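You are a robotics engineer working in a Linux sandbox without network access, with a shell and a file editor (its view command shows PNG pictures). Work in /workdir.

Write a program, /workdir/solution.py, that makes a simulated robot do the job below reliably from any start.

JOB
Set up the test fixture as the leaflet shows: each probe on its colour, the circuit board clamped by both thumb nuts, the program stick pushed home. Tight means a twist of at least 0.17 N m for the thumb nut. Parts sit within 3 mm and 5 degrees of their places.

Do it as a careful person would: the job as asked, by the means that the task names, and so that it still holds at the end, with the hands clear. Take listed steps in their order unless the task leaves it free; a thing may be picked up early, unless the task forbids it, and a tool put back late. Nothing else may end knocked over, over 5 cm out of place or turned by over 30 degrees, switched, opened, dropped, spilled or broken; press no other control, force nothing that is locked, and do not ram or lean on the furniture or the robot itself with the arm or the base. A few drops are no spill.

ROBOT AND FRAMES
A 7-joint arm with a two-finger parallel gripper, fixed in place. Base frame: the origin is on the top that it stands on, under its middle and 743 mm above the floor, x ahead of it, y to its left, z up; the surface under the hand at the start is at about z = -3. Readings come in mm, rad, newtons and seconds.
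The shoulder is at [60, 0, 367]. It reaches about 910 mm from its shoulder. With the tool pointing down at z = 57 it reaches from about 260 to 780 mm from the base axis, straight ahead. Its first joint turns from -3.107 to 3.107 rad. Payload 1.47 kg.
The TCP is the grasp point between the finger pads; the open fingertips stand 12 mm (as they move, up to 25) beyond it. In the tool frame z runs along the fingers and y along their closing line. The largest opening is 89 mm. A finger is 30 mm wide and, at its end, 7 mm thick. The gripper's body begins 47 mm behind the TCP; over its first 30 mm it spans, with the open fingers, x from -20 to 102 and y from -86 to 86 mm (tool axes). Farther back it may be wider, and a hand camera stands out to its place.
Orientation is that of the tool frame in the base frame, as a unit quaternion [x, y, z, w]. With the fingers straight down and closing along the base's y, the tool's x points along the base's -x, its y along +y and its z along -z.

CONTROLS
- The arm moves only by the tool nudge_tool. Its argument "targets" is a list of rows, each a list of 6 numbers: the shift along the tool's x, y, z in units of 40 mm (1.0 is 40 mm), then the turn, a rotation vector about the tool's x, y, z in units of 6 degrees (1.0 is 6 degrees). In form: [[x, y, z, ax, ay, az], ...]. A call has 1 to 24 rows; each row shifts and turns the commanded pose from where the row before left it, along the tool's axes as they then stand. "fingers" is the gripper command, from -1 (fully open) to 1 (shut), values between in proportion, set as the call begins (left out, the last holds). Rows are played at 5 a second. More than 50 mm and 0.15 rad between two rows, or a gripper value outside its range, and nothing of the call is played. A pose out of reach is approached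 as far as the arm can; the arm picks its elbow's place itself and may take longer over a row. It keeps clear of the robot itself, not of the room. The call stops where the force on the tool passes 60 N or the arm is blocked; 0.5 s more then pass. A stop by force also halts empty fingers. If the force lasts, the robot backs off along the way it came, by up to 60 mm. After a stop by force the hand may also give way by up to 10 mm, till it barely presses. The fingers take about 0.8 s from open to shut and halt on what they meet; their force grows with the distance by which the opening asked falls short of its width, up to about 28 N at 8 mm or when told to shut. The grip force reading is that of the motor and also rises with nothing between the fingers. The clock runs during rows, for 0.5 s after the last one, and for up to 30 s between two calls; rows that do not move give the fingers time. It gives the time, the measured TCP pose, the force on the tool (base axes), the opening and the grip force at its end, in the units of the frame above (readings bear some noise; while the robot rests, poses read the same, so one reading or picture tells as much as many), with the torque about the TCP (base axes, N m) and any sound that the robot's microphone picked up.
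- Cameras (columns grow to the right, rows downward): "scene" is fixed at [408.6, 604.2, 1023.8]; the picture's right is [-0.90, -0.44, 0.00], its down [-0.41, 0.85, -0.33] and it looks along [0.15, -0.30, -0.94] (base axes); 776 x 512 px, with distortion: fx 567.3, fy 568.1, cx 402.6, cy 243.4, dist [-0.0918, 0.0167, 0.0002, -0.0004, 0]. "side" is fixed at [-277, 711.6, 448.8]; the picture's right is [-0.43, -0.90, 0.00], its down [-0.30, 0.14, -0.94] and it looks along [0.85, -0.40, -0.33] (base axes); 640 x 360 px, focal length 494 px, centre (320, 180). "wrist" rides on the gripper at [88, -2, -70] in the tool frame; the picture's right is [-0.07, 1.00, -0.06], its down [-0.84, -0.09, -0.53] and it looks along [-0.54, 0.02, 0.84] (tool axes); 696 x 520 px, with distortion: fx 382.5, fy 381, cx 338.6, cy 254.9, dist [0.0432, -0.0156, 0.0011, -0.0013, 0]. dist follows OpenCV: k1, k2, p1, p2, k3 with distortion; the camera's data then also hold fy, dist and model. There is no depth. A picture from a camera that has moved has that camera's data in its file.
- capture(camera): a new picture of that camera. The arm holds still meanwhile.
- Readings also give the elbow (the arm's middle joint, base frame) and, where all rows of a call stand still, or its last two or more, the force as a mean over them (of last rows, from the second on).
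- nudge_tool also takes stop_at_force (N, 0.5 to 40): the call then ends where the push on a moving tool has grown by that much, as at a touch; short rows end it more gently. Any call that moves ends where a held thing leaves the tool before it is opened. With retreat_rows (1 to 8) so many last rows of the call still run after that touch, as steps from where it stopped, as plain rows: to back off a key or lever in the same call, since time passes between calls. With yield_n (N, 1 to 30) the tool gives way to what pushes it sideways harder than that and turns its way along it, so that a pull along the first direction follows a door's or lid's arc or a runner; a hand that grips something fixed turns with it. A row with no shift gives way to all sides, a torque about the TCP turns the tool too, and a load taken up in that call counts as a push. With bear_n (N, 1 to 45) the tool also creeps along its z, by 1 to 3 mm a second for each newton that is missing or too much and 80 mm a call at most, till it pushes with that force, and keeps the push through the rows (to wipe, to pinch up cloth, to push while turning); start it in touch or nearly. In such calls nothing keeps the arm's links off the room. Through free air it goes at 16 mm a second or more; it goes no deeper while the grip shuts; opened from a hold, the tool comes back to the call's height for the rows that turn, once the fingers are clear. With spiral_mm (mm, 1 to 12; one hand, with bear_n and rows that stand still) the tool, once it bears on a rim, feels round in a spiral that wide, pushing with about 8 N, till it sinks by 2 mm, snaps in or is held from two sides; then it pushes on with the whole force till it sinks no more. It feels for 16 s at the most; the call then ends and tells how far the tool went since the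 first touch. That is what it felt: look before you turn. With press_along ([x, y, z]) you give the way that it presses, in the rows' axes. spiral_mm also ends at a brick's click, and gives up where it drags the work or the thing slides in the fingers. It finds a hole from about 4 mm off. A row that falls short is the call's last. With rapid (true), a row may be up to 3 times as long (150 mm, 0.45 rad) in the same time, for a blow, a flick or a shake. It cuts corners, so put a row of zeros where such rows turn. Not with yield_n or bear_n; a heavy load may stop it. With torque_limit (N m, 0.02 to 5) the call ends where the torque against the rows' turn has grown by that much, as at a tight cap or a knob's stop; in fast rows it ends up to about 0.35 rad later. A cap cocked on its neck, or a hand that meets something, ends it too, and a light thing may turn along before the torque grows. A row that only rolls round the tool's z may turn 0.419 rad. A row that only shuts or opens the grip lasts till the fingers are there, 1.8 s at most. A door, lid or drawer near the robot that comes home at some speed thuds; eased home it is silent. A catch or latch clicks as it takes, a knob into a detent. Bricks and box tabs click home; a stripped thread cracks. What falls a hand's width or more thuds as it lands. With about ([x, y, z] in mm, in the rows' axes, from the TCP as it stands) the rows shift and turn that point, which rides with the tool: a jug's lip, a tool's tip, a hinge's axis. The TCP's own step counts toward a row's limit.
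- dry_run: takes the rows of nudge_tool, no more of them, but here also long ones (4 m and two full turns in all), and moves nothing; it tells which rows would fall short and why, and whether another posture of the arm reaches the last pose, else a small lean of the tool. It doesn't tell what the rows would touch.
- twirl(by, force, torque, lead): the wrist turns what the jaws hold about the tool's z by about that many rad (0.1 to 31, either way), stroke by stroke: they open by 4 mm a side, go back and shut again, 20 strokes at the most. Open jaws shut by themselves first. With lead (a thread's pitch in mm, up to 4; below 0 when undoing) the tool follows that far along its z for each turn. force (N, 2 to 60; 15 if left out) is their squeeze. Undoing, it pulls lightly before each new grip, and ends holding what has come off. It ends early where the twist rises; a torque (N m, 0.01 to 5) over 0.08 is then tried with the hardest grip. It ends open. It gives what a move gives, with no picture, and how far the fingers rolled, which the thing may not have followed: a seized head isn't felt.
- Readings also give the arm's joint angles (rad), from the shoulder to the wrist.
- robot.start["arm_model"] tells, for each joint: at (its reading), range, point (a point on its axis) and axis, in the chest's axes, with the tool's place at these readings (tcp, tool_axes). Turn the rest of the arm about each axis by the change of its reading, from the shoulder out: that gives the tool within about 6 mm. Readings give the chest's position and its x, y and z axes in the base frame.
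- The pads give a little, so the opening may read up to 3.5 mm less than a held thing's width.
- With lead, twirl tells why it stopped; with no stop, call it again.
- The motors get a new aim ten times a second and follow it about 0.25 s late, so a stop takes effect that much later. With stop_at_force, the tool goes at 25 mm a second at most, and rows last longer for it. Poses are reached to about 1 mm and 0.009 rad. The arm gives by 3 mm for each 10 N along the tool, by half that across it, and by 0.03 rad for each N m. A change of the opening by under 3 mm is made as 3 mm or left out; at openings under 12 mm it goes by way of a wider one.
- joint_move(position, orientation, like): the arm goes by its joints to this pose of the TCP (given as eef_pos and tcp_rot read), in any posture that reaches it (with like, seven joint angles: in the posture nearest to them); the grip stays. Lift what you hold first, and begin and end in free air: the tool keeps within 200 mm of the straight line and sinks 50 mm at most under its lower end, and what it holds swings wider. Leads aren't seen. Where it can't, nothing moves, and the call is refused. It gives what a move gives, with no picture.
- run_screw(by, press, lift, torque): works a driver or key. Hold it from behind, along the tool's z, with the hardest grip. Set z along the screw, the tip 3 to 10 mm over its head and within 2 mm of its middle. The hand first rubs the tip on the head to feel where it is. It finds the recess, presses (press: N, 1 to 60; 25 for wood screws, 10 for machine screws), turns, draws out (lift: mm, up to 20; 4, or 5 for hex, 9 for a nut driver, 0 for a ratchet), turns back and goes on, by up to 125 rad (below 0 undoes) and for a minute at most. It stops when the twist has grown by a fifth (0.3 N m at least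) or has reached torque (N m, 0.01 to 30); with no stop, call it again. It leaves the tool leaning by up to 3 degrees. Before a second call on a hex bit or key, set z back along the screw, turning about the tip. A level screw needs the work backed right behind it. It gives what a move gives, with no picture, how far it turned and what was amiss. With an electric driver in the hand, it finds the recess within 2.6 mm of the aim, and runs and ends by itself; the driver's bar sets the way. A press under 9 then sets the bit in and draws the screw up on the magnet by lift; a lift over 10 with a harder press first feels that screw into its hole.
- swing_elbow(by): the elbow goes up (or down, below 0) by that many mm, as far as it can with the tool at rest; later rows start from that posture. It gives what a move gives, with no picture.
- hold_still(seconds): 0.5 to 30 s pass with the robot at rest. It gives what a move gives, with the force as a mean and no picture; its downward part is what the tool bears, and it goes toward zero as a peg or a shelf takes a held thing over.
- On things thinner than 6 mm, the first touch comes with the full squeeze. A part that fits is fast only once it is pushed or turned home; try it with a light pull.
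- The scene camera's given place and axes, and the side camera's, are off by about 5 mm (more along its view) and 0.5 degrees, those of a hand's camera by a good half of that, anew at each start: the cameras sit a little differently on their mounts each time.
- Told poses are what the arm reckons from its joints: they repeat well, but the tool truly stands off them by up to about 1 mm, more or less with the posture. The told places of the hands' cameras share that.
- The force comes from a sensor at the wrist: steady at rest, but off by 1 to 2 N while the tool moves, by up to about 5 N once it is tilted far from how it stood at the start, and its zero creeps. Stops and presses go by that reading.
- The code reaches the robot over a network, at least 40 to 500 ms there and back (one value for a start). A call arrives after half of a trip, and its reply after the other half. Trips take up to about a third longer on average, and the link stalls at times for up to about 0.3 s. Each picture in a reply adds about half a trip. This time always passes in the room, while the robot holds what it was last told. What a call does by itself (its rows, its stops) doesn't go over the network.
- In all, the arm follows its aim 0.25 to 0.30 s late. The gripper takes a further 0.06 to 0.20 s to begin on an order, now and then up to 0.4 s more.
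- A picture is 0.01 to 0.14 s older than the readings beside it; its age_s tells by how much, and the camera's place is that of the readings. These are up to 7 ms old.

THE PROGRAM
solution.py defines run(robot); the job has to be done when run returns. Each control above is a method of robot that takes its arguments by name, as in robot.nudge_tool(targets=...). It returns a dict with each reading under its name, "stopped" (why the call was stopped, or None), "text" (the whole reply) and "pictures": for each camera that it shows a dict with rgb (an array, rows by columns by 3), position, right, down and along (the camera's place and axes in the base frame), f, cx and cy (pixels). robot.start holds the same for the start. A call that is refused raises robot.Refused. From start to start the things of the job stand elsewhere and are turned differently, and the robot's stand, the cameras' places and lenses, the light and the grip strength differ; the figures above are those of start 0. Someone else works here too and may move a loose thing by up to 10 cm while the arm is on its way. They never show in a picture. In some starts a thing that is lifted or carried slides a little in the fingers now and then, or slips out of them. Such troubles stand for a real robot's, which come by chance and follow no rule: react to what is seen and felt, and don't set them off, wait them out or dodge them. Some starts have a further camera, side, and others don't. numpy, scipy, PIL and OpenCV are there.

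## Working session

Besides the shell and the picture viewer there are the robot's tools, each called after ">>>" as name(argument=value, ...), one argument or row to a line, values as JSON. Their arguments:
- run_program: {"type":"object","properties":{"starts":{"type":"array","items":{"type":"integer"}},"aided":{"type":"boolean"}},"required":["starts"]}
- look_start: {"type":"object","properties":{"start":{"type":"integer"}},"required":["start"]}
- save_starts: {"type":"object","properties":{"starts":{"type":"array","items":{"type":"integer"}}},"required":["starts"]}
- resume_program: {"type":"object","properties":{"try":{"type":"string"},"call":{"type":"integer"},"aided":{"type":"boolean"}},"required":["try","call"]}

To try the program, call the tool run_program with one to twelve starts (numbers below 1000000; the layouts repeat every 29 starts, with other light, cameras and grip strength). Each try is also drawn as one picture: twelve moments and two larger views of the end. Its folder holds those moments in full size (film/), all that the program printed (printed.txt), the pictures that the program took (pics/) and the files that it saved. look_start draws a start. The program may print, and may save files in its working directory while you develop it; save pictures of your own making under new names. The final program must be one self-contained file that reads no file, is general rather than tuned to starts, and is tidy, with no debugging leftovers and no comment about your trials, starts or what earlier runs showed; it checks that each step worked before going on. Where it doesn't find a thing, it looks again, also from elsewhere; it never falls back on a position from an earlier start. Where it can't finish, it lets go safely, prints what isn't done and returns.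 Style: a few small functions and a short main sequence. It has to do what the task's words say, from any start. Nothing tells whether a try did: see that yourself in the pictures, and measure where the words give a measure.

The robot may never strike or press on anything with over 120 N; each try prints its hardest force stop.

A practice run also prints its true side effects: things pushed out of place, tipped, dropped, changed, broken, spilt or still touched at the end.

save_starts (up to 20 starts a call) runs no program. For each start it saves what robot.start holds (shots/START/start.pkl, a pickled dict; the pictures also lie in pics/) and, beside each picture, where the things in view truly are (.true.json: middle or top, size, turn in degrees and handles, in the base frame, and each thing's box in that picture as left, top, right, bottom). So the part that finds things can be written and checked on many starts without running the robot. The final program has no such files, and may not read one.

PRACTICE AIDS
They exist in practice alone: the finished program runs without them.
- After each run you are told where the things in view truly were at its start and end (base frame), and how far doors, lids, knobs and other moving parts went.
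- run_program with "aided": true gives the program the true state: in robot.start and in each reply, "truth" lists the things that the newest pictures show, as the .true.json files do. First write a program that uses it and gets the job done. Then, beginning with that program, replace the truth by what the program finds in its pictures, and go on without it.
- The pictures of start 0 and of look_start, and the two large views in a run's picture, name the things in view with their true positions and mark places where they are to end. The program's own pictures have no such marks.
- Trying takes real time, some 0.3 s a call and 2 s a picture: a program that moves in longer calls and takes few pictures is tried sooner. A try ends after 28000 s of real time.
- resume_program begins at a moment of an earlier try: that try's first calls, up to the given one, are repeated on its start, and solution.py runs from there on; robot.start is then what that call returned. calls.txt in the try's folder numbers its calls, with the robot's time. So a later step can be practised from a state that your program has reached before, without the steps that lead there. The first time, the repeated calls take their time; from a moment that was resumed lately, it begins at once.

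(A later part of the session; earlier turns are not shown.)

```bash
cd /workdir && cat src/40_arm.py
```

```text
# ---------------------------------------------------------------- the arm

SHOULDER = np.array([60.0, 0.0, 367.0])
OPEN = 88.8
FOLDED = 2.85       # rad of the elbow, beyond which the hand may come near the arm itself
ROW_UNITS = np.array([40, 40, 40, 6, 6, 6])


class Setback(Exception):
    """A step did not work out and has to be taken again."""


class Lost(Setback):
    """A thing is not where it was thought to be."""


class Blocked(Setback):
    """The arm cannot get to a pose."""


def azimuth(points):
    return np.degrees(np.arctan2(points[..., 1], points[..., 0] - SHOULDER[0]))


def hand(position, heading, tilt=0.0):
    """A pose of the tool: fingers down, its camera toward `heading`, fingertips leaning that way."""
    return pose(position, heading, tilt, 180)


def polar(tool):
    """Radius, azimuth, height, heading relative to the azimuth, tilt and roll of a tool pose."""
    at = tool[:3, 3]
    heading, pitch, roll = Rotation.from_matrix(tool[:3, :3] * [1, -1, -1]).as_euler("ZYX", degrees=True)
    return np.array([norm((at - SHOULDER)[:2]), azimuth(at), at[2], wrap(heading - azimuth(at)), -pitch, roll])


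def stations(start, end):
    """A few poses round the arm's base from one to another, which keep the wrist off its stops."""
    first, change = polar(start), polar(end) - polar(start)
    tilt = max(abs(first[4]), abs(first[4] + change[4]))
    count = 1 + int(max(norm(change[[0, 2]]) / 200, abs(change[3]) / max(120 - 2 * tilt, 35), abs(change[4]) / 30))
    return [pose(carry(pose([SHOULDER[0], 0, z], around), [radius, 0, 0]), around + heading, tilt, 180 + roll)
            for radius, around, z, heading, tilt, roll in np.linspace(first, first + change, count + 1)[1:]]


def line(start, end, step):
    change = untwist(inv(start) @ end)
    count = 1 + int(max(norm(change[:3]) / step, norm(change[3:]) / 7))
    return list(start @ twist(np.outer(np.arange(1, count + 1) / count, change)))


def strain(tools):
    """A rough cost that rises toward the limits of the arm's reach and joints, infinite beyond."""
    along = tools[..., :3, 2]
    flange = tools[..., :3, 3] - 247 * along
    outward = unit((flange - SHOULDER) * [1, 1, 0])
    wrist = flange - 76 * unit(outward - (outward * along).sum(-1, keepdims=True) * along)
    span, radius = norm(wrist - SHOULDER, axis=-1), norm((flange - SHOULDER)[..., :2], axis=-1)
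    turned = np.abs(wrap(heading_of(tools) - azimuth(flange)))
    cost = (np.maximum(span - 615, 0) / 15) ** 2 + (np.maximum(215 - radius, 0) / 30) ** 2
    cost = cost + (np.maximum(turned - 135, 0) / 20) ** 2 + turned / 400
    cost = cost + 4 * np.cross(outward, along)[..., 2] ** 2 + 20 * tools[..., 2, 1] ** 2
    cost = cost + (np.maximum(125 - lean_of(tools), 0) / 12) ** 2
    return np.where((span > 655) | (radius < 140), np.inf, cost)


class Chain:
    """The arm's kinematics, with joint angles in radians."""

    def __init__(self, start):
        model = start["arm_model"]
        self.at, self.axes, self.points = (np.array(model[key]) for key in ("at", "axis", "point"))
        untwisted = np.array([9, 9, 1.1, 9, 1.7, 9, 9])
        self.limits = np.clip((np.array(model["range"]) + [0.03, -0.03]).T, -untwisted, untwisted)
        self.chest, self.home = pose(start["chest position"]), pose(model["tcp"])
        self.chest[:3, :3], self.home[:3, :3] = np.transpose(start["chest axes"]), np.transpose(model["tool_axes"])

    def forward(self, joints):
        """The tool's pose and the joints' places, for one posture or a stack of them."""
        turns = (np.asarray(joints) - self.at)[..., None] * self.axes
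        moves = np.tile(np.eye(4), turns.shape[:-1] + (1, 1))
        moves[..., :3, :3] = Rotation.from_rotvec(turns.reshape(-1, 3)).as_matrix().reshape(turns.shape + (3,))
        moves[..., :3, 3] = self.points - (moves[..., :3, :3] @ self.points[..., None])[..., 0]
        total, places = self.chest, []
        for index, point in enumerate(self.points):
            total = total @ moves[..., index, :, :]
            places.append(carry(total, point))
        return total @ self.home, np.stack(places, -2)

    def solve(self, target):
        """The posture for a pose with the elbow up and the forearm untwisted, or None."""
        around = azimuth(target[:3, 3])
        local = pose(heading=-around) @ target
        liked = np.array([np.radians(around), 0.4, 0, 2.2, 0, 0.3 - 1.3 * local[0, 2], -np.radians(heading_of(local))])
        weights = np.array([0.02, 0.02, 1.5, 0.02, 0.7, 0.02, 0.02])

        def misfit(joints):
            error = inv(target) @ self.forward(joints)[0]
            turn = Rotation.from_matrix(error[..., :3, :3]).as_rotvec()
            return np.concatenate([error[..., :3, 3], 300 * turn, weights * (joints - liked)], -1)

        for bend in (0, -0.9, 0.9):
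            first = np.clip(liked + bend * np.eye(7)[5], *(self.limits + [[0.01], [-0.01]]))
            found = least_squares(misfit, first, lambda at: (misfit(at + 1e-5 * np.eye(7)) - misfit(at)).T / 1e-5,
                                  bounds=self.limits, max_nfev=80, ftol=1e-4)
            if norm(found.fun[:6]) < 0.5:
                return found.x
        return None


class Arm:
    """Moves the tool to poses in the base frame and takes its pictures."""

    def __init__(self, robot):
        self.robot, self.chain = robot, Chain(robot.start)
        self.load, self.held, self.grip = None, None, 0.0       # the held part's kind, pose and width
        self.zero, self.snapped = np.zeros(3), False
        self.read(robot.start)
        self.aim = self.tool
        self.correction, self.white = np.eye(4), np.ones(3)
        self.mounts = [inv(self.tool) @ View(robot.start["pictures"]["wrist"]).told]
        self.mount = self.mounts[0]

    def read(self, reply):
        self.reply = reply
        self.tool = twist(np.r_[reply["eef_pos"], Rotation.from_quat(reply["tcp_rot"]).as_rotvec(degrees=True)])
        self.joints, self.width = np.array(reply["joint angles"]), reply["width"]
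        self.force = np.array(reply.get("mean force", reply["wrist_force"])) - self.zero
        self.snapped |= "snap" in str(reply.get("heard"))
        if reply.get("heard"): note("heard", reply["heard"])
        if self.load and self.width < self.grip - 2.5:
            name, self.load, self.aim = self.load.name, None, self.tool
            note("SLIP", reply["stopped"], self.tool[:3, 3])
            self.open_to(self.grip + 7)
            raise Lost(f"the {name} slipped out of the fingers")
        return reply["stopped"]

    def call(self, control, **arguments):
        """Runs one of the robot's controls and takes in its readings; returns why it stopped, if it did."""
        try:
            return self.read(getattr(self.robot, control)(**arguments))
        except self.robot.Refused as refusal:
            note("refused", control, str(refusal)[:150], polar(self.tool))
            return f"refused: {refusal}"

    def tare(self):
        """Starts feeling and listening afresh."""
        self.zero, self.force, self.snapped = self.zero + self.force, np.zeros(3), False

    @property
    def height(self):
        return self.tool[2, 3]

    @property
    def camera(self):
        """The wrist camera's true pose in the tool's frame."""
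        return self.mount @ self.correction

    def look(self):
        self.call("hold_still", seconds=0.5)
        picture = self.robot.capture(camera="wrist")["pictures"]["wrist"]
        view = View(picture, self.correction, self.mount, self.width, self.white)
        if self.load:
            view.load = [(self.load.shape, view.tool @ self.held)]
        if len(self.mounts) < 20:
            self.mounts.append(inv(self.tool) @ view.told)
            self.mount = self.mount @ twist(np.median([untwist(inv(self.mount) @ m) for m in self.mounts], 0))
        return view

    def rows(self, path):
        return [(untwist(inv(a) @ b) / ROW_UNITS).round(6).tolist() for a, b in zip([self.aim] + path, path)]

    def follow(self, path, **options):
        """Plays a path and keeps track of the commanded pose; returns why it stopped, if it did."""
        for first in range(0, len(path), 24):
            piece = path[first:first + 24]
            stopped = self.call("nudge_tool", targets=self.rows(piece), **options)
            error = untwist(inv(piece[-1]) @ self.tool)
            if stopped or "bear_n" in options or norm(error) > 3.5:
                self.aim = self.tool
                return stopped or "fell short"
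            self.aim = piece[-1] @ twist(0.25 * error)
        return None

    def go(self, target, step=30.0, **options):
        return self.follow(line(self.aim, target, step), **options)

    def rise(self, height, step=20.0, **options):
        return self.go(shifted(self.aim, height * UP), step, **options)

    def open_to(self, width):
        command = float(np.clip(1 - 2 * width / OPEN, -1, 1))
        self.call("nudge_tool", targets=[[0.0] * 6], fingers=command)

    def press(self, floor, limit):
        """Pushes straight down in steps, to a height or else to a force or a snap; True at the height."""
        start = self.tool
        for _ in range(40):
            if self.height < floor + 0.5 or self.force[2] > limit or self.snapped:
                break
            sideways = 0.2 * self.force[:2] + 0.5 * (start - self.tool)[:2, 3]
            self.go(shifted(self.aim, [*sideways, -1.3 - limit / 40]))
        return self.height < floor + 0.5

    def relax(self):
        """Gives way until next to no force is left."""
        for _ in range(8):
            if norm(self.force) > 3:
                self.go(shifted(self.aim, self.force * [0.1, 0.1, 0.3]))
        self.aim = self.tool

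    def feel_round(self):
        """Feels in a small spiral for the hole under the held part."""
        self.follow([self.aim] * 4, bear_n=8, spiral_mm=2.5, press_along=(-self.aim[2, :3]).tolist())
        self.relax()

    def twirl(self, angle):
        """Screws on the nut between the jaws by up to `angle` rad; returns how far, and whether it is tight."""
        stopped = self.call("twirl", by=min(angle, 31), lead=PITCH, torque=NUT_TORQUE, force=18) or ""
        self.aim = self.tool
        note("twirl", self.reply.get("fingers rolled"), stopped[:40])
        if "nothing" in stopped or "refused" in stopped:
            raise Lost("the thumb nut could not be turned")
        return self.reply["fingers rolled"], "rose to the torque" in stopped

    def swing(self, target, joints):
        """Goes by the joints to a pose in free air; returns why it stopped, if it did."""
        stopped = self.call("joint_move", position=target[:3, 3].tolist(), like=joints.tolist(),
                            orientation=Rotation.from_matrix(target[:3, :3]).as_quat().tolist())
        if stopped or abs(self.joints - joints).max() > 0.4: note("swung", stopped, self.joints, joints)
        self.aim = target if norm(untwist(inv(target) @ self.tool)) < 2.5 and not stopped else self.tool
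        return stopped
```

```bash
cd /workdir && cat src/20_parts.py src/55_find.py
```

```text
# ---------------------------------------------------------------- the kit

MAT, TABLE = -24.0, -36.0           # heights in the fixture's frame
RACK = MAT + 14
STUDS, STUD_TOP = [(-68, 0), (68, 0)], 57.0
RINGS = [(x, y) for y in (15, -15) for x in (-28, 0, 28)]
PIN_HOLES = [(-48, -19), (46, 9)]
SOCKET = (62, -53)
RACK_HOLES = [(x, y) for y in (25, -25) for x in (-69, -23, 23, 69)]
THREAD_START, NUT_SEAT, PITCH = 54.0, 46.6, 1.25
NUT_TORQUE = 0.26                   # N m, with a margin over the 0.17 that is asked for

FIXTURE = Shape(
    [Solid(rectangle(170, 106, 0, -13.7), -16, 0), Solid(rectangle(190, 116, 0, -13.7), MAT, -16)]
    + [Solid(circle(4, *stud), 0, STUD_TOP) for stud in STUDS],
    [(outline, 0, 1) for outline in [circle(8.85, *ring) for ring in RINGS]
     + [rectangle(100, 12, -25, -56.7), rectangle(14.6, 7.1, *SOCKET)]])


# A solid that the jaws may close on, the heights down to which the fingers may reach there (best first),
# how far the jaws are turned from the part's y axis, and the cost of holding it so.
Handle = namedtuple("Handle", "solid lows turn cost", defaults=(0, 0))


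@dataclass(eq=False)
class Kind:
    """A kind of part. Its frame has z up as it sits in the fixture."""
    name: str
    shape: Shape
    colour: tuple           # hue, its tolerance, least and greatest saturation
    symmetry: int           # how many equal turns about z leave it the same
    entry: float = 0        # height over its seat at which it meets its guides
    drop: float = 0         # height over its seat from which it may be let go
    handles: tuple = ()
    reversible: bool = False

    @property
    def width(self):
        return self.shape.body.size[1]

    @cached_property
    def turns(self):
        flips = [pose()] + [pose(2 * self.shape.body.centre, roll=180)] * self.reversible
        return np.array([flip @ pose(heading=360 * k / self.symmetry) for flip in flips for k in range(self.symmetry)])


def peg(name, colour, collar, radius, top, *handles):
    solids = [Solid(circle(collar), 0, 11.5), Solid(circle(2.75), -11.7, 0), Solid(circle(radius), 11.5, top)]
    return Kind(name, Shape(solids), colour, 36, 12, 8, (Handle(0, (2, 4, -3, -6)), *handles))


GREY, MAT_GREEN = (0, 180, 0, 0.2), (165, 28, 0.25, 1)
RED = peg("red probe", (358, 24, 0.3, 1), 5.75, 1.4, 17.7)
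YELLOW = peg("yellow probe", (50, 24, 0.3, 1), 5.75, 1.4, 17.7)
BLUE = peg("blue probe", (218, 24, 0.3, 1), 5.75, 1.4, 17.7)
PIN = peg("locating pin", GREY, 5.55, 2.35, 26, Handle(2, (13,), 0, 9))
PEGS = (RED, YELLOW, BLUE, PIN)
SLEEVE = Kind("spacer sleeve", Shape([Solid(circle(8.75), 0, 13.7)], holes([circle(4.4)], 0, 13.7)),
              GREY, 36, STUD_TOP, 35, (Handle(0, (2.5, 6, -8, -16)),), True)
PLATE = Kind("carrier plate",
             Shape([Solid(rectangle(162, 56), 0, 5)],
                   holes([circle(4.55, *at) for at in STUDS] + [circle(3.05, *at) for at in PIN_HOLES]
                         + [circle(2.85, *at) for at in RINGS], 0, 5)),
             (50, 180, 0, 0.5), 1, STUD_TOP - 14, 0, (Handle(0, (-7, -3, 0.7)),))
BOARD = Kind("circuit board",
             Shape([Solid(rectangle(112, 52), 0, 1.6), Solid(rectangle(16, 20, -46.5, 12.6), 1.6, 12.6)],
                   holes([circle(2.95, *at) for at in PIN_HOLES], 0, 1.6)
                   + [(circle(20.5), 2.2, 1), (circle(18.2), 3.5, 1), (circle(8.6), 3.5, 1),
                      (rectangle(10, 10, 46.5, -14.5), 2.8, 1)]),
             (125, 40, 0.1, 1), 1, 8, 5, (Handle(0, (-2.8,)), Handle(1, (3.5,), 0, 9), Handle(1, (3.5,), 90, 9)))
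BRIDGE = Kind("clamp bridge",
              Shape([Solid(rectangle(162, 24), 16, 26)] + [Solid(rectangle(10, 22, x), 0, 16) for x in (-29, 29)],
                    holes([circle(4.55, *at) for at in STUDS], 16, 26)),
              (215, 25, 0.25, 1), 2, STUD_TOP - 36.6, 0, (Handle(0, (7, 12, 17)),))
NUT = Kind("thumb nut", Shape([Solid(circle(12.6), 2.3, 14.7), Solid(circle(7), 0, 2.3)], [(circle(4.7), 14.7, 1)]),
           GREY, 36, STUD_TOP - THREAD_START, 0, (Handle(0, (3, -3)),))
STICK = Kind("program stick", Shape([Solid(rectangle(11.4, 19.4), 0, 33), Solid(rectangle(4.4, 11.5), -9.6, 0)]),
             (272, 30, 0.2, 1), 2, 10, 0, (Handle(0, (2, 6, 12, 22, -18)), Handle(0, (2, 6, 12, 22, -18), 90, 1)))
SLABS = (PLATE, BOARD, BRIDGE)
PEG_RACK = Kind("rack", Shape([Solid(rectangle(176, 86), 0, RACK - MAT)]), GREY, 2)
HOLDER = Kind("stick holder", Shape([Solid(rectangle(42, 32), 0, 13)], [(rectangle(14, 6.5), 13, 1)]), GREY, 2)

MAT_SLAB = Shape([Solid(rectangle(691, 291), TABLE, MAT)])
RESTS = Shape([Solid(rectangle(10, 40, x, 75), MAT, MAT + 12) for x in (-275, -195)]
              + [Solid(rectangle(10, 36, x, 85), MAT, MAT + 12) for x in (205, 265)])       # in the mat's frame
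LEAFLET = Shape([Solid(rectangle(460, 200 - 0.4 * z, 0, 100 + 0.2 * z), 0, z + 10) for z in range(0, 350, 10)])
STAND = Shape([Solid(rectangle(275, 360, 10, 50), 0, 100), Solid(circle(175), 0, 20)])


# ---------------------------------------------------------------- finding the parts

def likeness(kind, views, place, others):
    """How well the colour and the edges on all sides bear out a part at a pose, up to 1."""
    body = kind.shape.body
    inner = carry(place, body.centre + 0.8 * (body.skin(min(body.size[:2]) / 6) - body.centre))
    votes, found, counts = [], np.zeros(6), np.zeros(6)
    for view in views:
        pixels = view.project(inner)
        votes += list(tinted(sample(view.smooth, pixels[None]), kind.colour)[0, sample(view.open_area, pixels) > 0])
        points, normals = view.outline(kind.shape, place, others)
        if len(points):
            around = (points - body.centre) / body.size @ place[:3, :3].T
            sides = (np.degrees(np.arctan2(around[:, 1], around[:, 0])) // 60).astype(int) % 6
            strengths = (sample(view.field, view.project(carry(place, points))) * doubled(normals)).sum(1)
            found, counts = found + np.bincount(sides, strengths, 6), counts + np.bincount(sides, None, 6)
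    edges = np.sqrt(np.maximum(found, 0) * counts).sum() ** 2 / max(counts.sum(), 40) ** 2
    return edges * min(1, sum(votes) / (0.3 * len(votes) + 1))


def contrast(kind, views, place):
    """How much more of a part's colour shows inside its outline than just outside, up to 1."""
    inside, outside = [], []
    for view in views:
        corners = [view.project(carry(place, solid.corners)) for solid in kind.shape.solids]
        low, high = (np.clip(pick(np.vstack(corners), 0) + pad, 0, view.size).astype(int)
                     for pick, pad in ((np.min, -8), (np.max, 8)))
        if (high > low).all():
            window = np.s_[low[1]:high[1], low[0]:high[0]]
            mask, shown = np.ones_like(view.open_area[window]), view.open_area[window] > 0
            for points in corners:
                cv2.fillConvexPoly(mask, cv2.convexHull(np.rint(points - low).astype(np.int32)), 0)
            away, coloured = cv2.distanceTransform(mask, cv2.DIST_L2, 3), tinted(view.smooth[window], kind.colour)
            inside += coloured[shown & (away == 0)].tolist()
            outside += coloured[shown & (away > 2) & (away < 7)].tolist()
    return max(np.mean(inside) - np.mean(outside), 0) if inside and outside else 0


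def clashes(kind, place, others):
    """Whether a part at this pose would have its middle in another body."""
    centre = carry(place, kind.shape.body.centre)
    half = np.ptp(carry(place, kind.shape.body.corners)[:, 2]) / 2 * UP
    return any(solid.hides(carry(inv(at), [centre - 0.5 * half]), carry(inv(at), centre + 1.2 * half))[0]
               for shape, at in others for solid in shape.solids)


def distinct(kind, found):
    """Scored poses, best first, without those that lie on or over a better one."""
    found = sorted(found, key=lambda pair: -pair[0])
    centres = [carry(place, kind.shape.body.centre) * [1, 1, 0.3] for _, place in found]
    return [pair for rank, pair in enumerate(found)
            if all(norm(centres[rank] - better) > 0.95 * kind.width for better in centres[:rank])]


def resting(kind, turn):
    """The pose of a part that is turned this way and rests on a floor at the origin."""
    return shifted(turn, -np.r_[carry(turn, kind.shape.body.centre)[:2], carry(turn, kind.shape.corners)[:, 2].min()])


def ways_round(kind, place):
    """A pose and, for a small part that lies on its side, also the same end for end."""
    unsure = kind not in SLABS and not kind.reversible and lean_of(place) > 45
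    return [place] + [place @ pose(2 * kind.shape.body.centre, roll=180)] * bool(unsure)


def lies(kind):
    """The floors on which a part may rest, most usual first, each with the part's poses over it."""
    if not kind.handles:
        return [(MAT, [pose()])]
    turns = {PLATE: [pose()], BOARD: [pose()], BRIDGE: [pose(), pose(roll=90)], STICK: [pose(tilt=90), pose(roll=90)]}
    poses = [resting(kind, turn) for turn in turns.get(kind, [pose(), pose(tilt=90)])]
    sunk = [pose()] * bool(kind.shape.corners[:, 2].min() < 0)
    usual = (MAT, [pose(12 * UP)]) if kind in (PLATE, BOARD) else (RACK, sunk)
    upper = [(20, poses), (NUT_SEAT, poses)] * (kind in (BOARD, BRIDGE, NUT, STICK))
    return [usual, (MAT, poses), (TABLE, poses), (RACK, poses), (0, poses + sunk)] + upper


class Survey:
    """Several views of the bench, laid over one another to find what stands on it."""

    def __init__(self, chart, views, doubts):
        self.chart, self.views, self.doubts, self.levels = chart, views, doubts, {}

    def edges(self, height):
        height = 2 * round(height / 2)
        if height not in self.levels:
            self.levels[height] = self.chart.edges(self.views, height)
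        return self.levels[height]

    def share(self, colour, height):
        """For each cell, the share of the views that show this colour there."""
        layers = [self.chart.layer(view, tinted(view.smooth, colour).astype(np.uint8), height) for view in self.views]
        return sum(shown * valid for shown, valid in layers) / np.maximum(sum(valid for _, valid in layers), 1)

    def guesses(self, kind, lie, floor, allowed, count):
        """Poses at which a part's outline from above best matches the edges."""
        points, tangents = kind.shape.edges(carry(inv(lie), 300 * UP))
        points, tangents = carry(lie, points), tangents @ lie[:3, :3].T
        level = floor + np.percentile(points[:, 2], 60)
        headings = [0] if kind.symmetry > 2 and lean_of(lie) < 1 else np.arange(0, 360, 150 / abs(points[:, :2]).max())
        score, turn = self.chart.match(self.edges(level), points, tangents, headings)
        colour = cv2.blur(self.share(kind.colour, level), (int(0.8 * kind.width),) * 2)
        score = score * np.minimum(1, colour / 0.3) * allowed
        peaks = np.argwhere((score == ndimage.maximum_filter(score, 13)) & (score > 0.13))
        for row, column in sorted(peaks, key=lambda cell: -score[tuple(cell)])[:count]:
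            yield self.chart.frame @ pose([*self.chart.cells[row, column], floor], turn[row, column]) @ lie

    def nearest(self, place):
        """The views that show a place best."""
        def rank(view):
            pixel = view.project(place[None, :3, 3])
            return sample(view.open_area, pixel)[0] == 0, norm(pixel - view.centre)

        return sorted(self.views, key=rank)[:4]

    def merit(self, kind, place, others):
        """How sure it is that a part has this pose."""
        views, centre = self.nearest(place), carry(place, kind.shape.body.centre)
        doubt = sum(other is kind and norm(at - centre) < 8 for other, at in self.doubts)
        return (likeness(kind, views, place, others) + 0.2 * contrast(kind, views, place)) * 0.75 ** doubt

    def find(self, kind, count, floors, others, hints=()):
        """The poses of up to `count` parts of a kind, apart from the things already known."""
        found = distinct(kind, [(score, place) for place in hints if (score := self.merit(kind, place, others)) > 0.4])
        for floor, poses in lies(kind):
            if sum(score > 0.48 for score, _ in found) >= count:
                break
            allowed = ndimage.maximum_filter(abs(floors - floor) < 2.5, 60 if kind in (PLATE, BOARD) else 20)
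            guesses = [guess for lie in poses
                       for guess in self.guesses(kind, lie, floor, allowed & np.isfinite(floors), count + 4)]
            for guess in [way for guess in guesses for way in ways_round(kind, guess)]:
                views, sag = self.nearest(guess), 1.0 * (lean_of(guess) > 45)
                place, _ = search(kind.shape, views, guess, [1, 1, sag, 0, 0, 3], others=others, rounds=2, tries=200)
                place, _ = fit(kind.shape, views, place, [2, 2, sag, 2 * sag, 2 * sag, 3], others=others)
                if not clashes(kind, place, others):
                    found.append((self.merit(kind, place, others), place))
            found = distinct(kind, found)
        self.last = found
        return [place for score, place in found[:count] if score > 0.24]

    def mat(self):
        """The pose of the mat, from its green patch."""
        green = ndimage.binary_opening(self.share(MAT_GREEN, MAT) > 0.5, iterations=5).astype(np.uint8)
        patch = max(cv2.findContours(green, cv2.RETR_EXTERNAL, cv2.CHAIN_APPROX_SIMPLE)[0], key=cv2.contourArea)
        middle, _, angle = cv2.minAreaRect(patch)
        place = self.chart.frame @ pose([*(self.chart.low + middle), 0], (angle + 45) % 90 - 45)
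        place, _ = search(MAT_SLAB, self.views, place, [4, 4, 0, 0, 0, 0.5])
        return fit(MAT_SLAB, self.views, place, [2, 2, 0, 0, 0, 0.5])[0]

    def leaflet(self):
        """The pose of the leaflet's foot, the first long edge behind the mat, or None."""
        points = np.c_[np.arange(-205, 206, 3), np.zeros((137, 2))]
        score, turn = self.chart.match(self.edges(TABLE), points, unit(points * 0 + [1, 0, 0]), np.arange(-20, 20, 0.4))
        score[self.chart.cells[..., 1] < 104] = 0
        row = np.argmax(score.max(1) > 0.75 * score.max())
        cell = np.unravel_index(score[:row + 8].argmax(), score.shape)
        return self.chart.frame @ pose([*self.chart.cells[cell], TABLE], turn[cell]) if score.max() > 0.2 else None


@dataclass(eq=False)
class Part:
    kind: Kind
    place: np.ndarray


Step = namedtuple("Step", "kind seat")      # the seat is a pose in the fixture's frame
KIT = {PLATE: 1, BOARD: 1, BRIDGE: 1, STICK: 1, NUT: 2, RED: 2, YELLOW: 2, BLUE: 2, SLEEVE: 2, PIN: 2}


class Bench:
    """What stands where: the fixture, the parts on it and off it, and the things round them."""

    def __init__(self, fixture, surveys=0):
        self.fixture, self.chart = fixture, Chart(fixture, (-430, -270), (430, 210))
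        self.loose, self.mounted, self.furniture = [], [], []
        self.leaflets = [fixture @ pose([x, 105, TABLE]) for x in (-220, 220)]
        self.surveys, self.vacated = surveys, None      # the latter is where the held part came from
        self.doubts, self.shunned = [], []      # where parts were sought in vain, and tool poses that failed

    def parts(self, *without):
        return ([(kind.shape, self.fixture @ seat) for kind, seat in self.mounted]
                + [(part.kind.shape, part.place) for part in self.loose if part not in without])

    def bodies(self, *without):
        """The shapes and poses of all that may hide a part."""
        return self.furniture + [(FIXTURE, self.fixture)] + self.parts(*without)

    def terrain(self, *without):
        around = [(STAND, np.eye(4))] + [(LEAFLET, place) for place in self.leaflets]
        return Terrain(self.chart.frame, self.bodies(*without) + around, self.shunned)

    def track(self, views):
        """Brings the fixture's pose up to date, since it is not fastened down."""
        place, score = self.fixture, 0
        for shift, tries in ((1.5, 700), (5, 2000), (14, 6000), (1.5, 700)):
            if score < 0.55:
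                others = [(kind.shape, place @ seat) for kind, seat in self.mounted]
                found, _ = search(FIXTURE, views, place, [shift, shift, 0, 0, 0, shift / 3],
                                  others=others, rounds=6, tries=tries)
                found, agreed = fit(FIXTURE, views, found, [2, 2, 0.5, 0, 0, 1], others=others)
                if agreed > score + 0.03:
                    place, score = found, agreed
        note("fixture", untwist(inv(self.fixture) @ place)[[0, 1, 2, 5]], score)
        if score < 0.35:
            raise Lost("the fixture is not where it was")
        self.fixture = place

    def update(self, views, step=None):
        """Finds everything that is not yet mounted anew, also on the guides of the step in hand."""
        survey = Survey(self.chart, views, self.doubts)
        mat = survey.mat()
        before = self.furniture + [(part.kind.shape, part.place) for part in self.loose]
        self.loose, self.furniture = [], [(MAT_SLAB, mat), (RESTS, mat)]
        if len(self.leaflets) > 1 and (leaflet := survey.leaflet()) is not None:
            self.leaflets = [leaflet]
        for kind in (PEG_RACK, HOLDER):
            floors, hints = self.chart.heights(self.bodies()), [place for shape, place in before if shape is kind.shape]
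            self.furniture += [(kind.shape, place) for place in survey.find(kind, 1, floors, self.bodies(), hints)]
        behind = self.chart.heights([(LEAFLET, place) for place in self.leaflets]) > TABLE
        floors = np.where(ndimage.maximum_filter(behind, 7), np.inf, self.chart.heights(self.bodies()))
        for kind, count in KIT.items():
            count -= sum(kind is other for other, _ in self.mounted)
            hints = [shifted(self.fixture @ step.seat, gap * UP) for gap in np.arange(0, max(kind.entry, 10))
                     if step and step.kind is kind] + [place for shape, place in before if shape is kind.shape]
            if count:
                self.loose += [Part(kind, place) for place in survey.find(kind, count, floors, self.bodies(), hints)]
```

```bash
cd /workdir && cat src/50_bench.py src/58_choose.py
```

```text
# ---------------------------------------------------------------- finding the bench

def tinted(rgb, colour):
    hue, saturation, _ = cv2.split(cv2.cvtColor(rgb.astype(np.float32), cv2.COLOR_RGB2HSV))
    return (abs(wrap(hue - colour[0])) <= colour[1]) & (saturation >= colour[2]) & (saturation <= colour[3])


def colour_cast(view):
    """The tint that a camera gives to the grey things in its picture."""
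    greys = view.smooth[tinted(view.smooth, (0, 180, 0, 0.3)) & (abs(view.smooth[..., 1] - 130) < 70)]
    return np.median(greys / greys[:, 1:2], axis=0) if len(greys) else np.ones(3)


def mat_centre(view):
    """The middle of the largest strongly green patch that a fixed camera sees, or None."""
    green = tinted(view.smooth / colour_cast(view), (160, 30, 0.35, 1))
    labels, count = ndimage.label(ndimage.binary_opening(green & (view.smooth[..., 1] > 25)))
    if not count:
        return None
    pixels = np.argwhere(labels == 1 + np.bincount(labels.ravel())[1:].argmax())[:, ::-1]
    middle = cv2.minAreaRect(view.ground(pixels, 0)[:, :2].astype(np.float32))[0]
    return np.r_[middle, 0] if len(pixels) > 2000 and 250 < norm(middle) < 800 else None


def spot_fixture(view):
    """The fixture's rough pose in a picture from high above, and its agreement."""
    middle = view.ground(view.centre[None], 30)[0]
    chart = Chart(pose(middle), (-380, -380), (380, 380), 2.0)
    top = FIXTURE.points[:, 2] == 0
    score, turn = chart.match(chart.edges([view], 0), FIXTURE.points[top], FIXTURE.tangents[top], range(0, 360, 3))
    cell = np.unravel_index(score.argmax(), score.shape)
    guesses = [pose(middle + [*chart.cells[cell], 0], turn[cell] + half) for half in (0, 180)]
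    found = [search(FIXTURE, [view], guess, [2, 2, 5, 0, 0, 1.5])[0] for guess in guesses]
    return max((fit(FIXTURE, [view], at, [3, 3, 8, 0, 0, 2]) for at in found), key=lambda pair: pair[1])


def aimed(arm, tool, spot, distance, ray=(0, -0.12)):
    """The tool's pose moved, without turning, to where the camera sees a spot along a given ray."""
    return shifted(tool, spot - carry(tool @ arm.camera, distance * unit(np.r_[ray, 1])))


def find_fixture(arm):
    """Looks down from high over the mat, or else from places round it, until the fixture shows."""
    arm.rise(max(430 - arm.tool[2, 3], 0), 40)
    centre = mat_centre(View(arm.robot.capture(camera="scene")["pictures"]["scene"]))
    around = azimuth(arm.tool[:3, 3] if centre is None else centre)
    for turn, radius in [(0, 400), (-20, 400), (20, 400), (0, 520), (-45, 400), (45, 400), (-70, 400), (70, 400)]:
        above = hand(carry(pose(SHOULDER, around + turn), [radius, 0, 25]), around + turn, 25)
        joints = arm.chain.solve(above)
        if joints is not None:
            arm.swing(above, joints)
        view = arm.look()
        place, score = spot_fixture(view)
        if score > 0.4:
            arm.white = colour_cast(view)
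            return place
    raise Setback("the fixture was not found")


def circle_fixture(arm, bench):
    """Pictures of the fixture from many sides, each with it in another part of the frame."""
    outward = azimuth(bench.fixture[:3, 3])
    front = np.sign(wrap(heading_of(bench.fixture) - 90 - outward))
    terrain, views = bench.terrain(), []
    for turn, tilt, distance, x, y in [(-30, 15, 240, 0, -20), (0, -8, 220, 0, -80), (0, 0, 180, 0, 10),
                                       (45, 25, 190, 0, -20), (90, -8, 210, -70, -20), (90, -8, 210, 70, -20),
                                       (135, 5, 200, 0, -20)]:
        spot = carry(bench.fixture, [x, y, 0])
        with suppress(Blocked):
            travel(arm, terrain, aimed(arm, hand(spot, outward + front * turn, tilt), spot, distance))
            views.append(arm.look())
    return views


def calibrate(views, fixture):
    """The fixture's exact pose, and how the wrist camera sits off its told place."""
    spread, marks, singles = np.array([5, 5, 5, 0, 0, 2, 3, 3, 5, 0.4, 0.4, 0.4]), FIXTURE.points[::9], []
    for view in views:
        if (sample(view.open_area, view.project(carry(fixture, marks))) > 0).mean() > 0.7:
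            place, _ = search(FIXTURE, [view], fixture, [4, 4, 4, 0, 0, 0.7])
            singles.append((view, *fit(FIXTURE, [view], place, [3, 3, 3, 0.5, 0.5, 1])))
    singles = [(view, place) for view, place, score in singles if score > 0.4]
    if len(singles) < 4:
        raise Setback("the fixture showed in too few pictures")

    def place_in(trial, view):
        return view.eye @ inv(view.told @ twist(trial[6:])) @ fixture @ twist(trial[:6])

    def misfit(scaled):
        return np.concatenate([scaled] + [
            (view.project(carry(place_in(scaled * spread, view), marks)) - view.project(carry(place, marks))).ravel()
            for view, place in singles])

    rough = least_squares(misfit, np.zeros(12), loss="soft_l1").x * spread
    exact = rough + refine(FIXTURE, [view for view, _ in singles],
                           lambda trial, view: place_in(rough + trial, view), spread)
    return fixture @ twist(exact[:6]), twist(exact[6:])


def overlook(arm, terrain, spot, distance, turns=(0, -30, 30, -60, 60)):
    """A picture from as nearly straight over a spot as the arm finds easy."""
    choices = np.array(list(itertools.product(turns, range(-5, 50, 5), (0, 40, 80, 120))))
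    inward = unit((SHOULDER - spot) * [1, 1, 0]) * distance / 280
    tools = np.array([aimed(arm, hand(spot, azimuth(spot) + turn, tilt), spot + back * inward, distance)
                      for turn, tilt, back in choices])
    aside = norm((tools @ arm.camera)[:, :2, 3] - spot[:2], axis=1)
    costs = terrain.cost(tools, carried_points(arm)) + (aside / 60) ** 2 + abs(choices) @ [1 / 60, 0, 1 / 100]
    for tool in tools[costs.argsort()[:20]]:
        with suppress(Blocked):
            travel(arm, terrain, tool)
            break
    return arm.look()


def survey(arm, bench):
    """Pictures of the whole bench, each time from other places."""
    terrain, side = bench.terrain(), np.sign(carry(inv(bench.chart.frame), SHOULDER)[0])
    shift = [(0, 0, 0), (40, -45, 0), (-40, 35, 0)][bench.surveys % 3]
    spots = [(-90, 40), (-260, 20), (-260, -150), (-80, -180), (90, -180), (260, -160), (260, 20), (90, 40)]
    bench.surveys += 1
    return [overlook(arm, terrain, carry(bench.chart.frame, np.add((side * x, y, MAT), shift)), 280) for x, y in spots]


def ring_colours(views, fixture):
    """For each ring on the fixture, the kind of probe that has its colour."""
    kinds, shares = [RED, YELLOW, BLUE] * 2, []
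    for ring in RINGS:
        pixels = [view.project(carry(fixture, rim(circle(6.8, *ring), 0)[0])) for view in views]
        shown = np.vstack([sample(view.smooth, at)[sample(view.open_area, at) > 0] for view, at in zip(views, pixels)])
        shares.append([tinted(shown[None], kind.colour).mean() for kind in kinds])
    return [kinds[index] for index in linear_sum_assignment(shares, maximize=True)[1]]


def explore(arm):
    """Finds the fixture, calibrates the wrist camera on it, finds the parts and reads the rings' colours."""
    bench = Bench(find_fixture(arm))
    around, over = circle_fixture(arm, bench), survey(arm, bench)
    fixture, arm.correction = calibrate(around + over, bench.fixture)
    for view in around + over:
        view.eye = view.told @ arm.correction
    bench = Bench(fixture, surveys=1)
    bench.update(over)
    return bench, ring_colours(around, fixture)


# ---------------------------------------------------------------- choosing the next move

def clearings(bench, *without):
    """The middles of the roomiest free patches of the mat within easy reach."""
    chart = bench.chart
    room = ndimage.distance_transform_edt(abs(chart.heights(bench.bodies(*without)) - MAT) < 2)
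    reach = norm(chart.cells - carry(inv(chart.frame), SHOULDER)[:2], axis=2)
    merit = np.minimum(room, 35 + room / 4) - np.maximum(abs(reach - 440) - 70, 0) / 5
    for _ in range(3):
        cell = chart.cells[np.unravel_index(merit.argmax(), merit.shape)]
        merit[norm(chart.cells - cell, axis=2) < 70] = -np.inf
        yield carry(chart.frame, [*cell, MAT])


def free_slots(bench, kind):
    """The poses of a part in each free hole of the rack and the holder, if it fits there."""
    slots = {HOLDER.shape: [pose(13 * UP, 90)] * (kind is STICK or kind in PEGS),
             PEG_RACK.shape: [pose([*hole, RACK - MAT]) for hole in RACK_HOLES if kind in PEGS]}
    places = [place @ slot for shape, place in bench.furniture for slot in slots.get(shape, [])]
    return [place for place in places if all(norm((place - part.place)[:3, 3]) > 18 for part in bench.loose)]


def resting_places(bench, part):
    """Poses in which a part can be left for a while."""
    kind = part.kind
    stands = bool(kind.shape.corners[:, 2].min() == 0)
    turns = [pose(heading=heading) for heading in range(0, 360 // kind.symmetry, 30)] * stands
    if not stands or (kind.reversible and abs(part.place[2, 2]) < 0.7):
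        turns += [pose(heading=heading, tilt=90) for heading in range(0, 360 // (1 + kind.reversible), 30)]
    places = [shifted(resting(kind, turn), spot) for spot in clearings(bench, part) for turn in turns]
    skin = np.vstack([solid.skin(5) for solid in kind.shape.solids])
    depths = bench.terrain(part).depth(np.array(places), skin, 5)
    return [place for place, depth in zip(places, depths) if depth < 1] + free_slots(bench, kind)[:3]


def parking(arm, bench):
    """The best place at which to leave the held part, as it sits in the fingers."""
    kind, terrain = arm.load, bench.terrain()
    for places in ([bench.vacated] * (kind not in PEGS), resting_places(bench, Part(kind, pose(tilt=90)))):
        tools = np.reshape([place @ kind.turns for place in places], (-1, 4, 4)) @ inv(arm.held)
        tools = tools[workable(tools)]
        costs = placings(tools, terrain, arm.grip, 5)[0] if len(tools) else []
        for index in np.argsort(costs)[:30]:
            if np.isfinite(costs[index]) and arm.chain.solve(tools[index]) is not None:
                return tools[index] @ arm.held
    raise Blocked(f"there is no room to put the {kind.name} down")


def detour(arm, bench, part, goal):
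    """A plan that puts a part where it is easier to take to its goal, with the cost of both moves, or None."""
    terrain = bench.terrain(part)
    onward = [(min([plan.cost for plan in plans(Part(part.kind, place), [goal], terrain, part.kind is NUT)] + [np.inf]),
               place) for place in resting_places(bench, part)]
    options = [replace(plan, cost=plan.cost + cost + 2, final=False)
               for cost, place in sorted(onward, key=lambda pair: pair[0])[:8]
               if np.isfinite(cost) and (plan := best_plan(arm, bench, [part], [place]))]
    return min(options, key=lambda plan: plan.cost, default=None)


def clearing_away(arm, bench, part, goal):
    """A plan that moves a neighbour out of a part's way, or None."""
    def distance(other):
        return norm(carry(other.place, other.kind.shape.body.skin(10)) - part.place[:3, 3], axis=1).min()

    for other in sorted((other for other in bench.loose if other is not part), key=distance)[:2]:
        freed = best_plan(arm, bench, [part], [goal], without=[other])
        if freed and (plan := best_plan(arm, bench, [other], resting_places(bench, other))):
            return replace(plan, cost=plan.cost + freed.cost + 8, final=False)
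    return None


def choose(arm, bench, kind, goal):
    """The best next move toward having a part of this kind at the goal."""
    parts = [part for part in bench.loose if part.kind is kind]
    options = [best_plan(arm, bench, parts, [goal], kind is NUT)]
    for planner, bearable in ((detour, 11), (clearing_away, 20)):
        if not any(plan and plan.cost < bearable for plan in options):
            options += [planner(arm, bench, part, goal) for part in parts]
    if not any(options):
        raise Lost(f"no {kind.name} was found that the hand can take")
    return min(filter(None, options), key=lambda plan: plan.cost)
```

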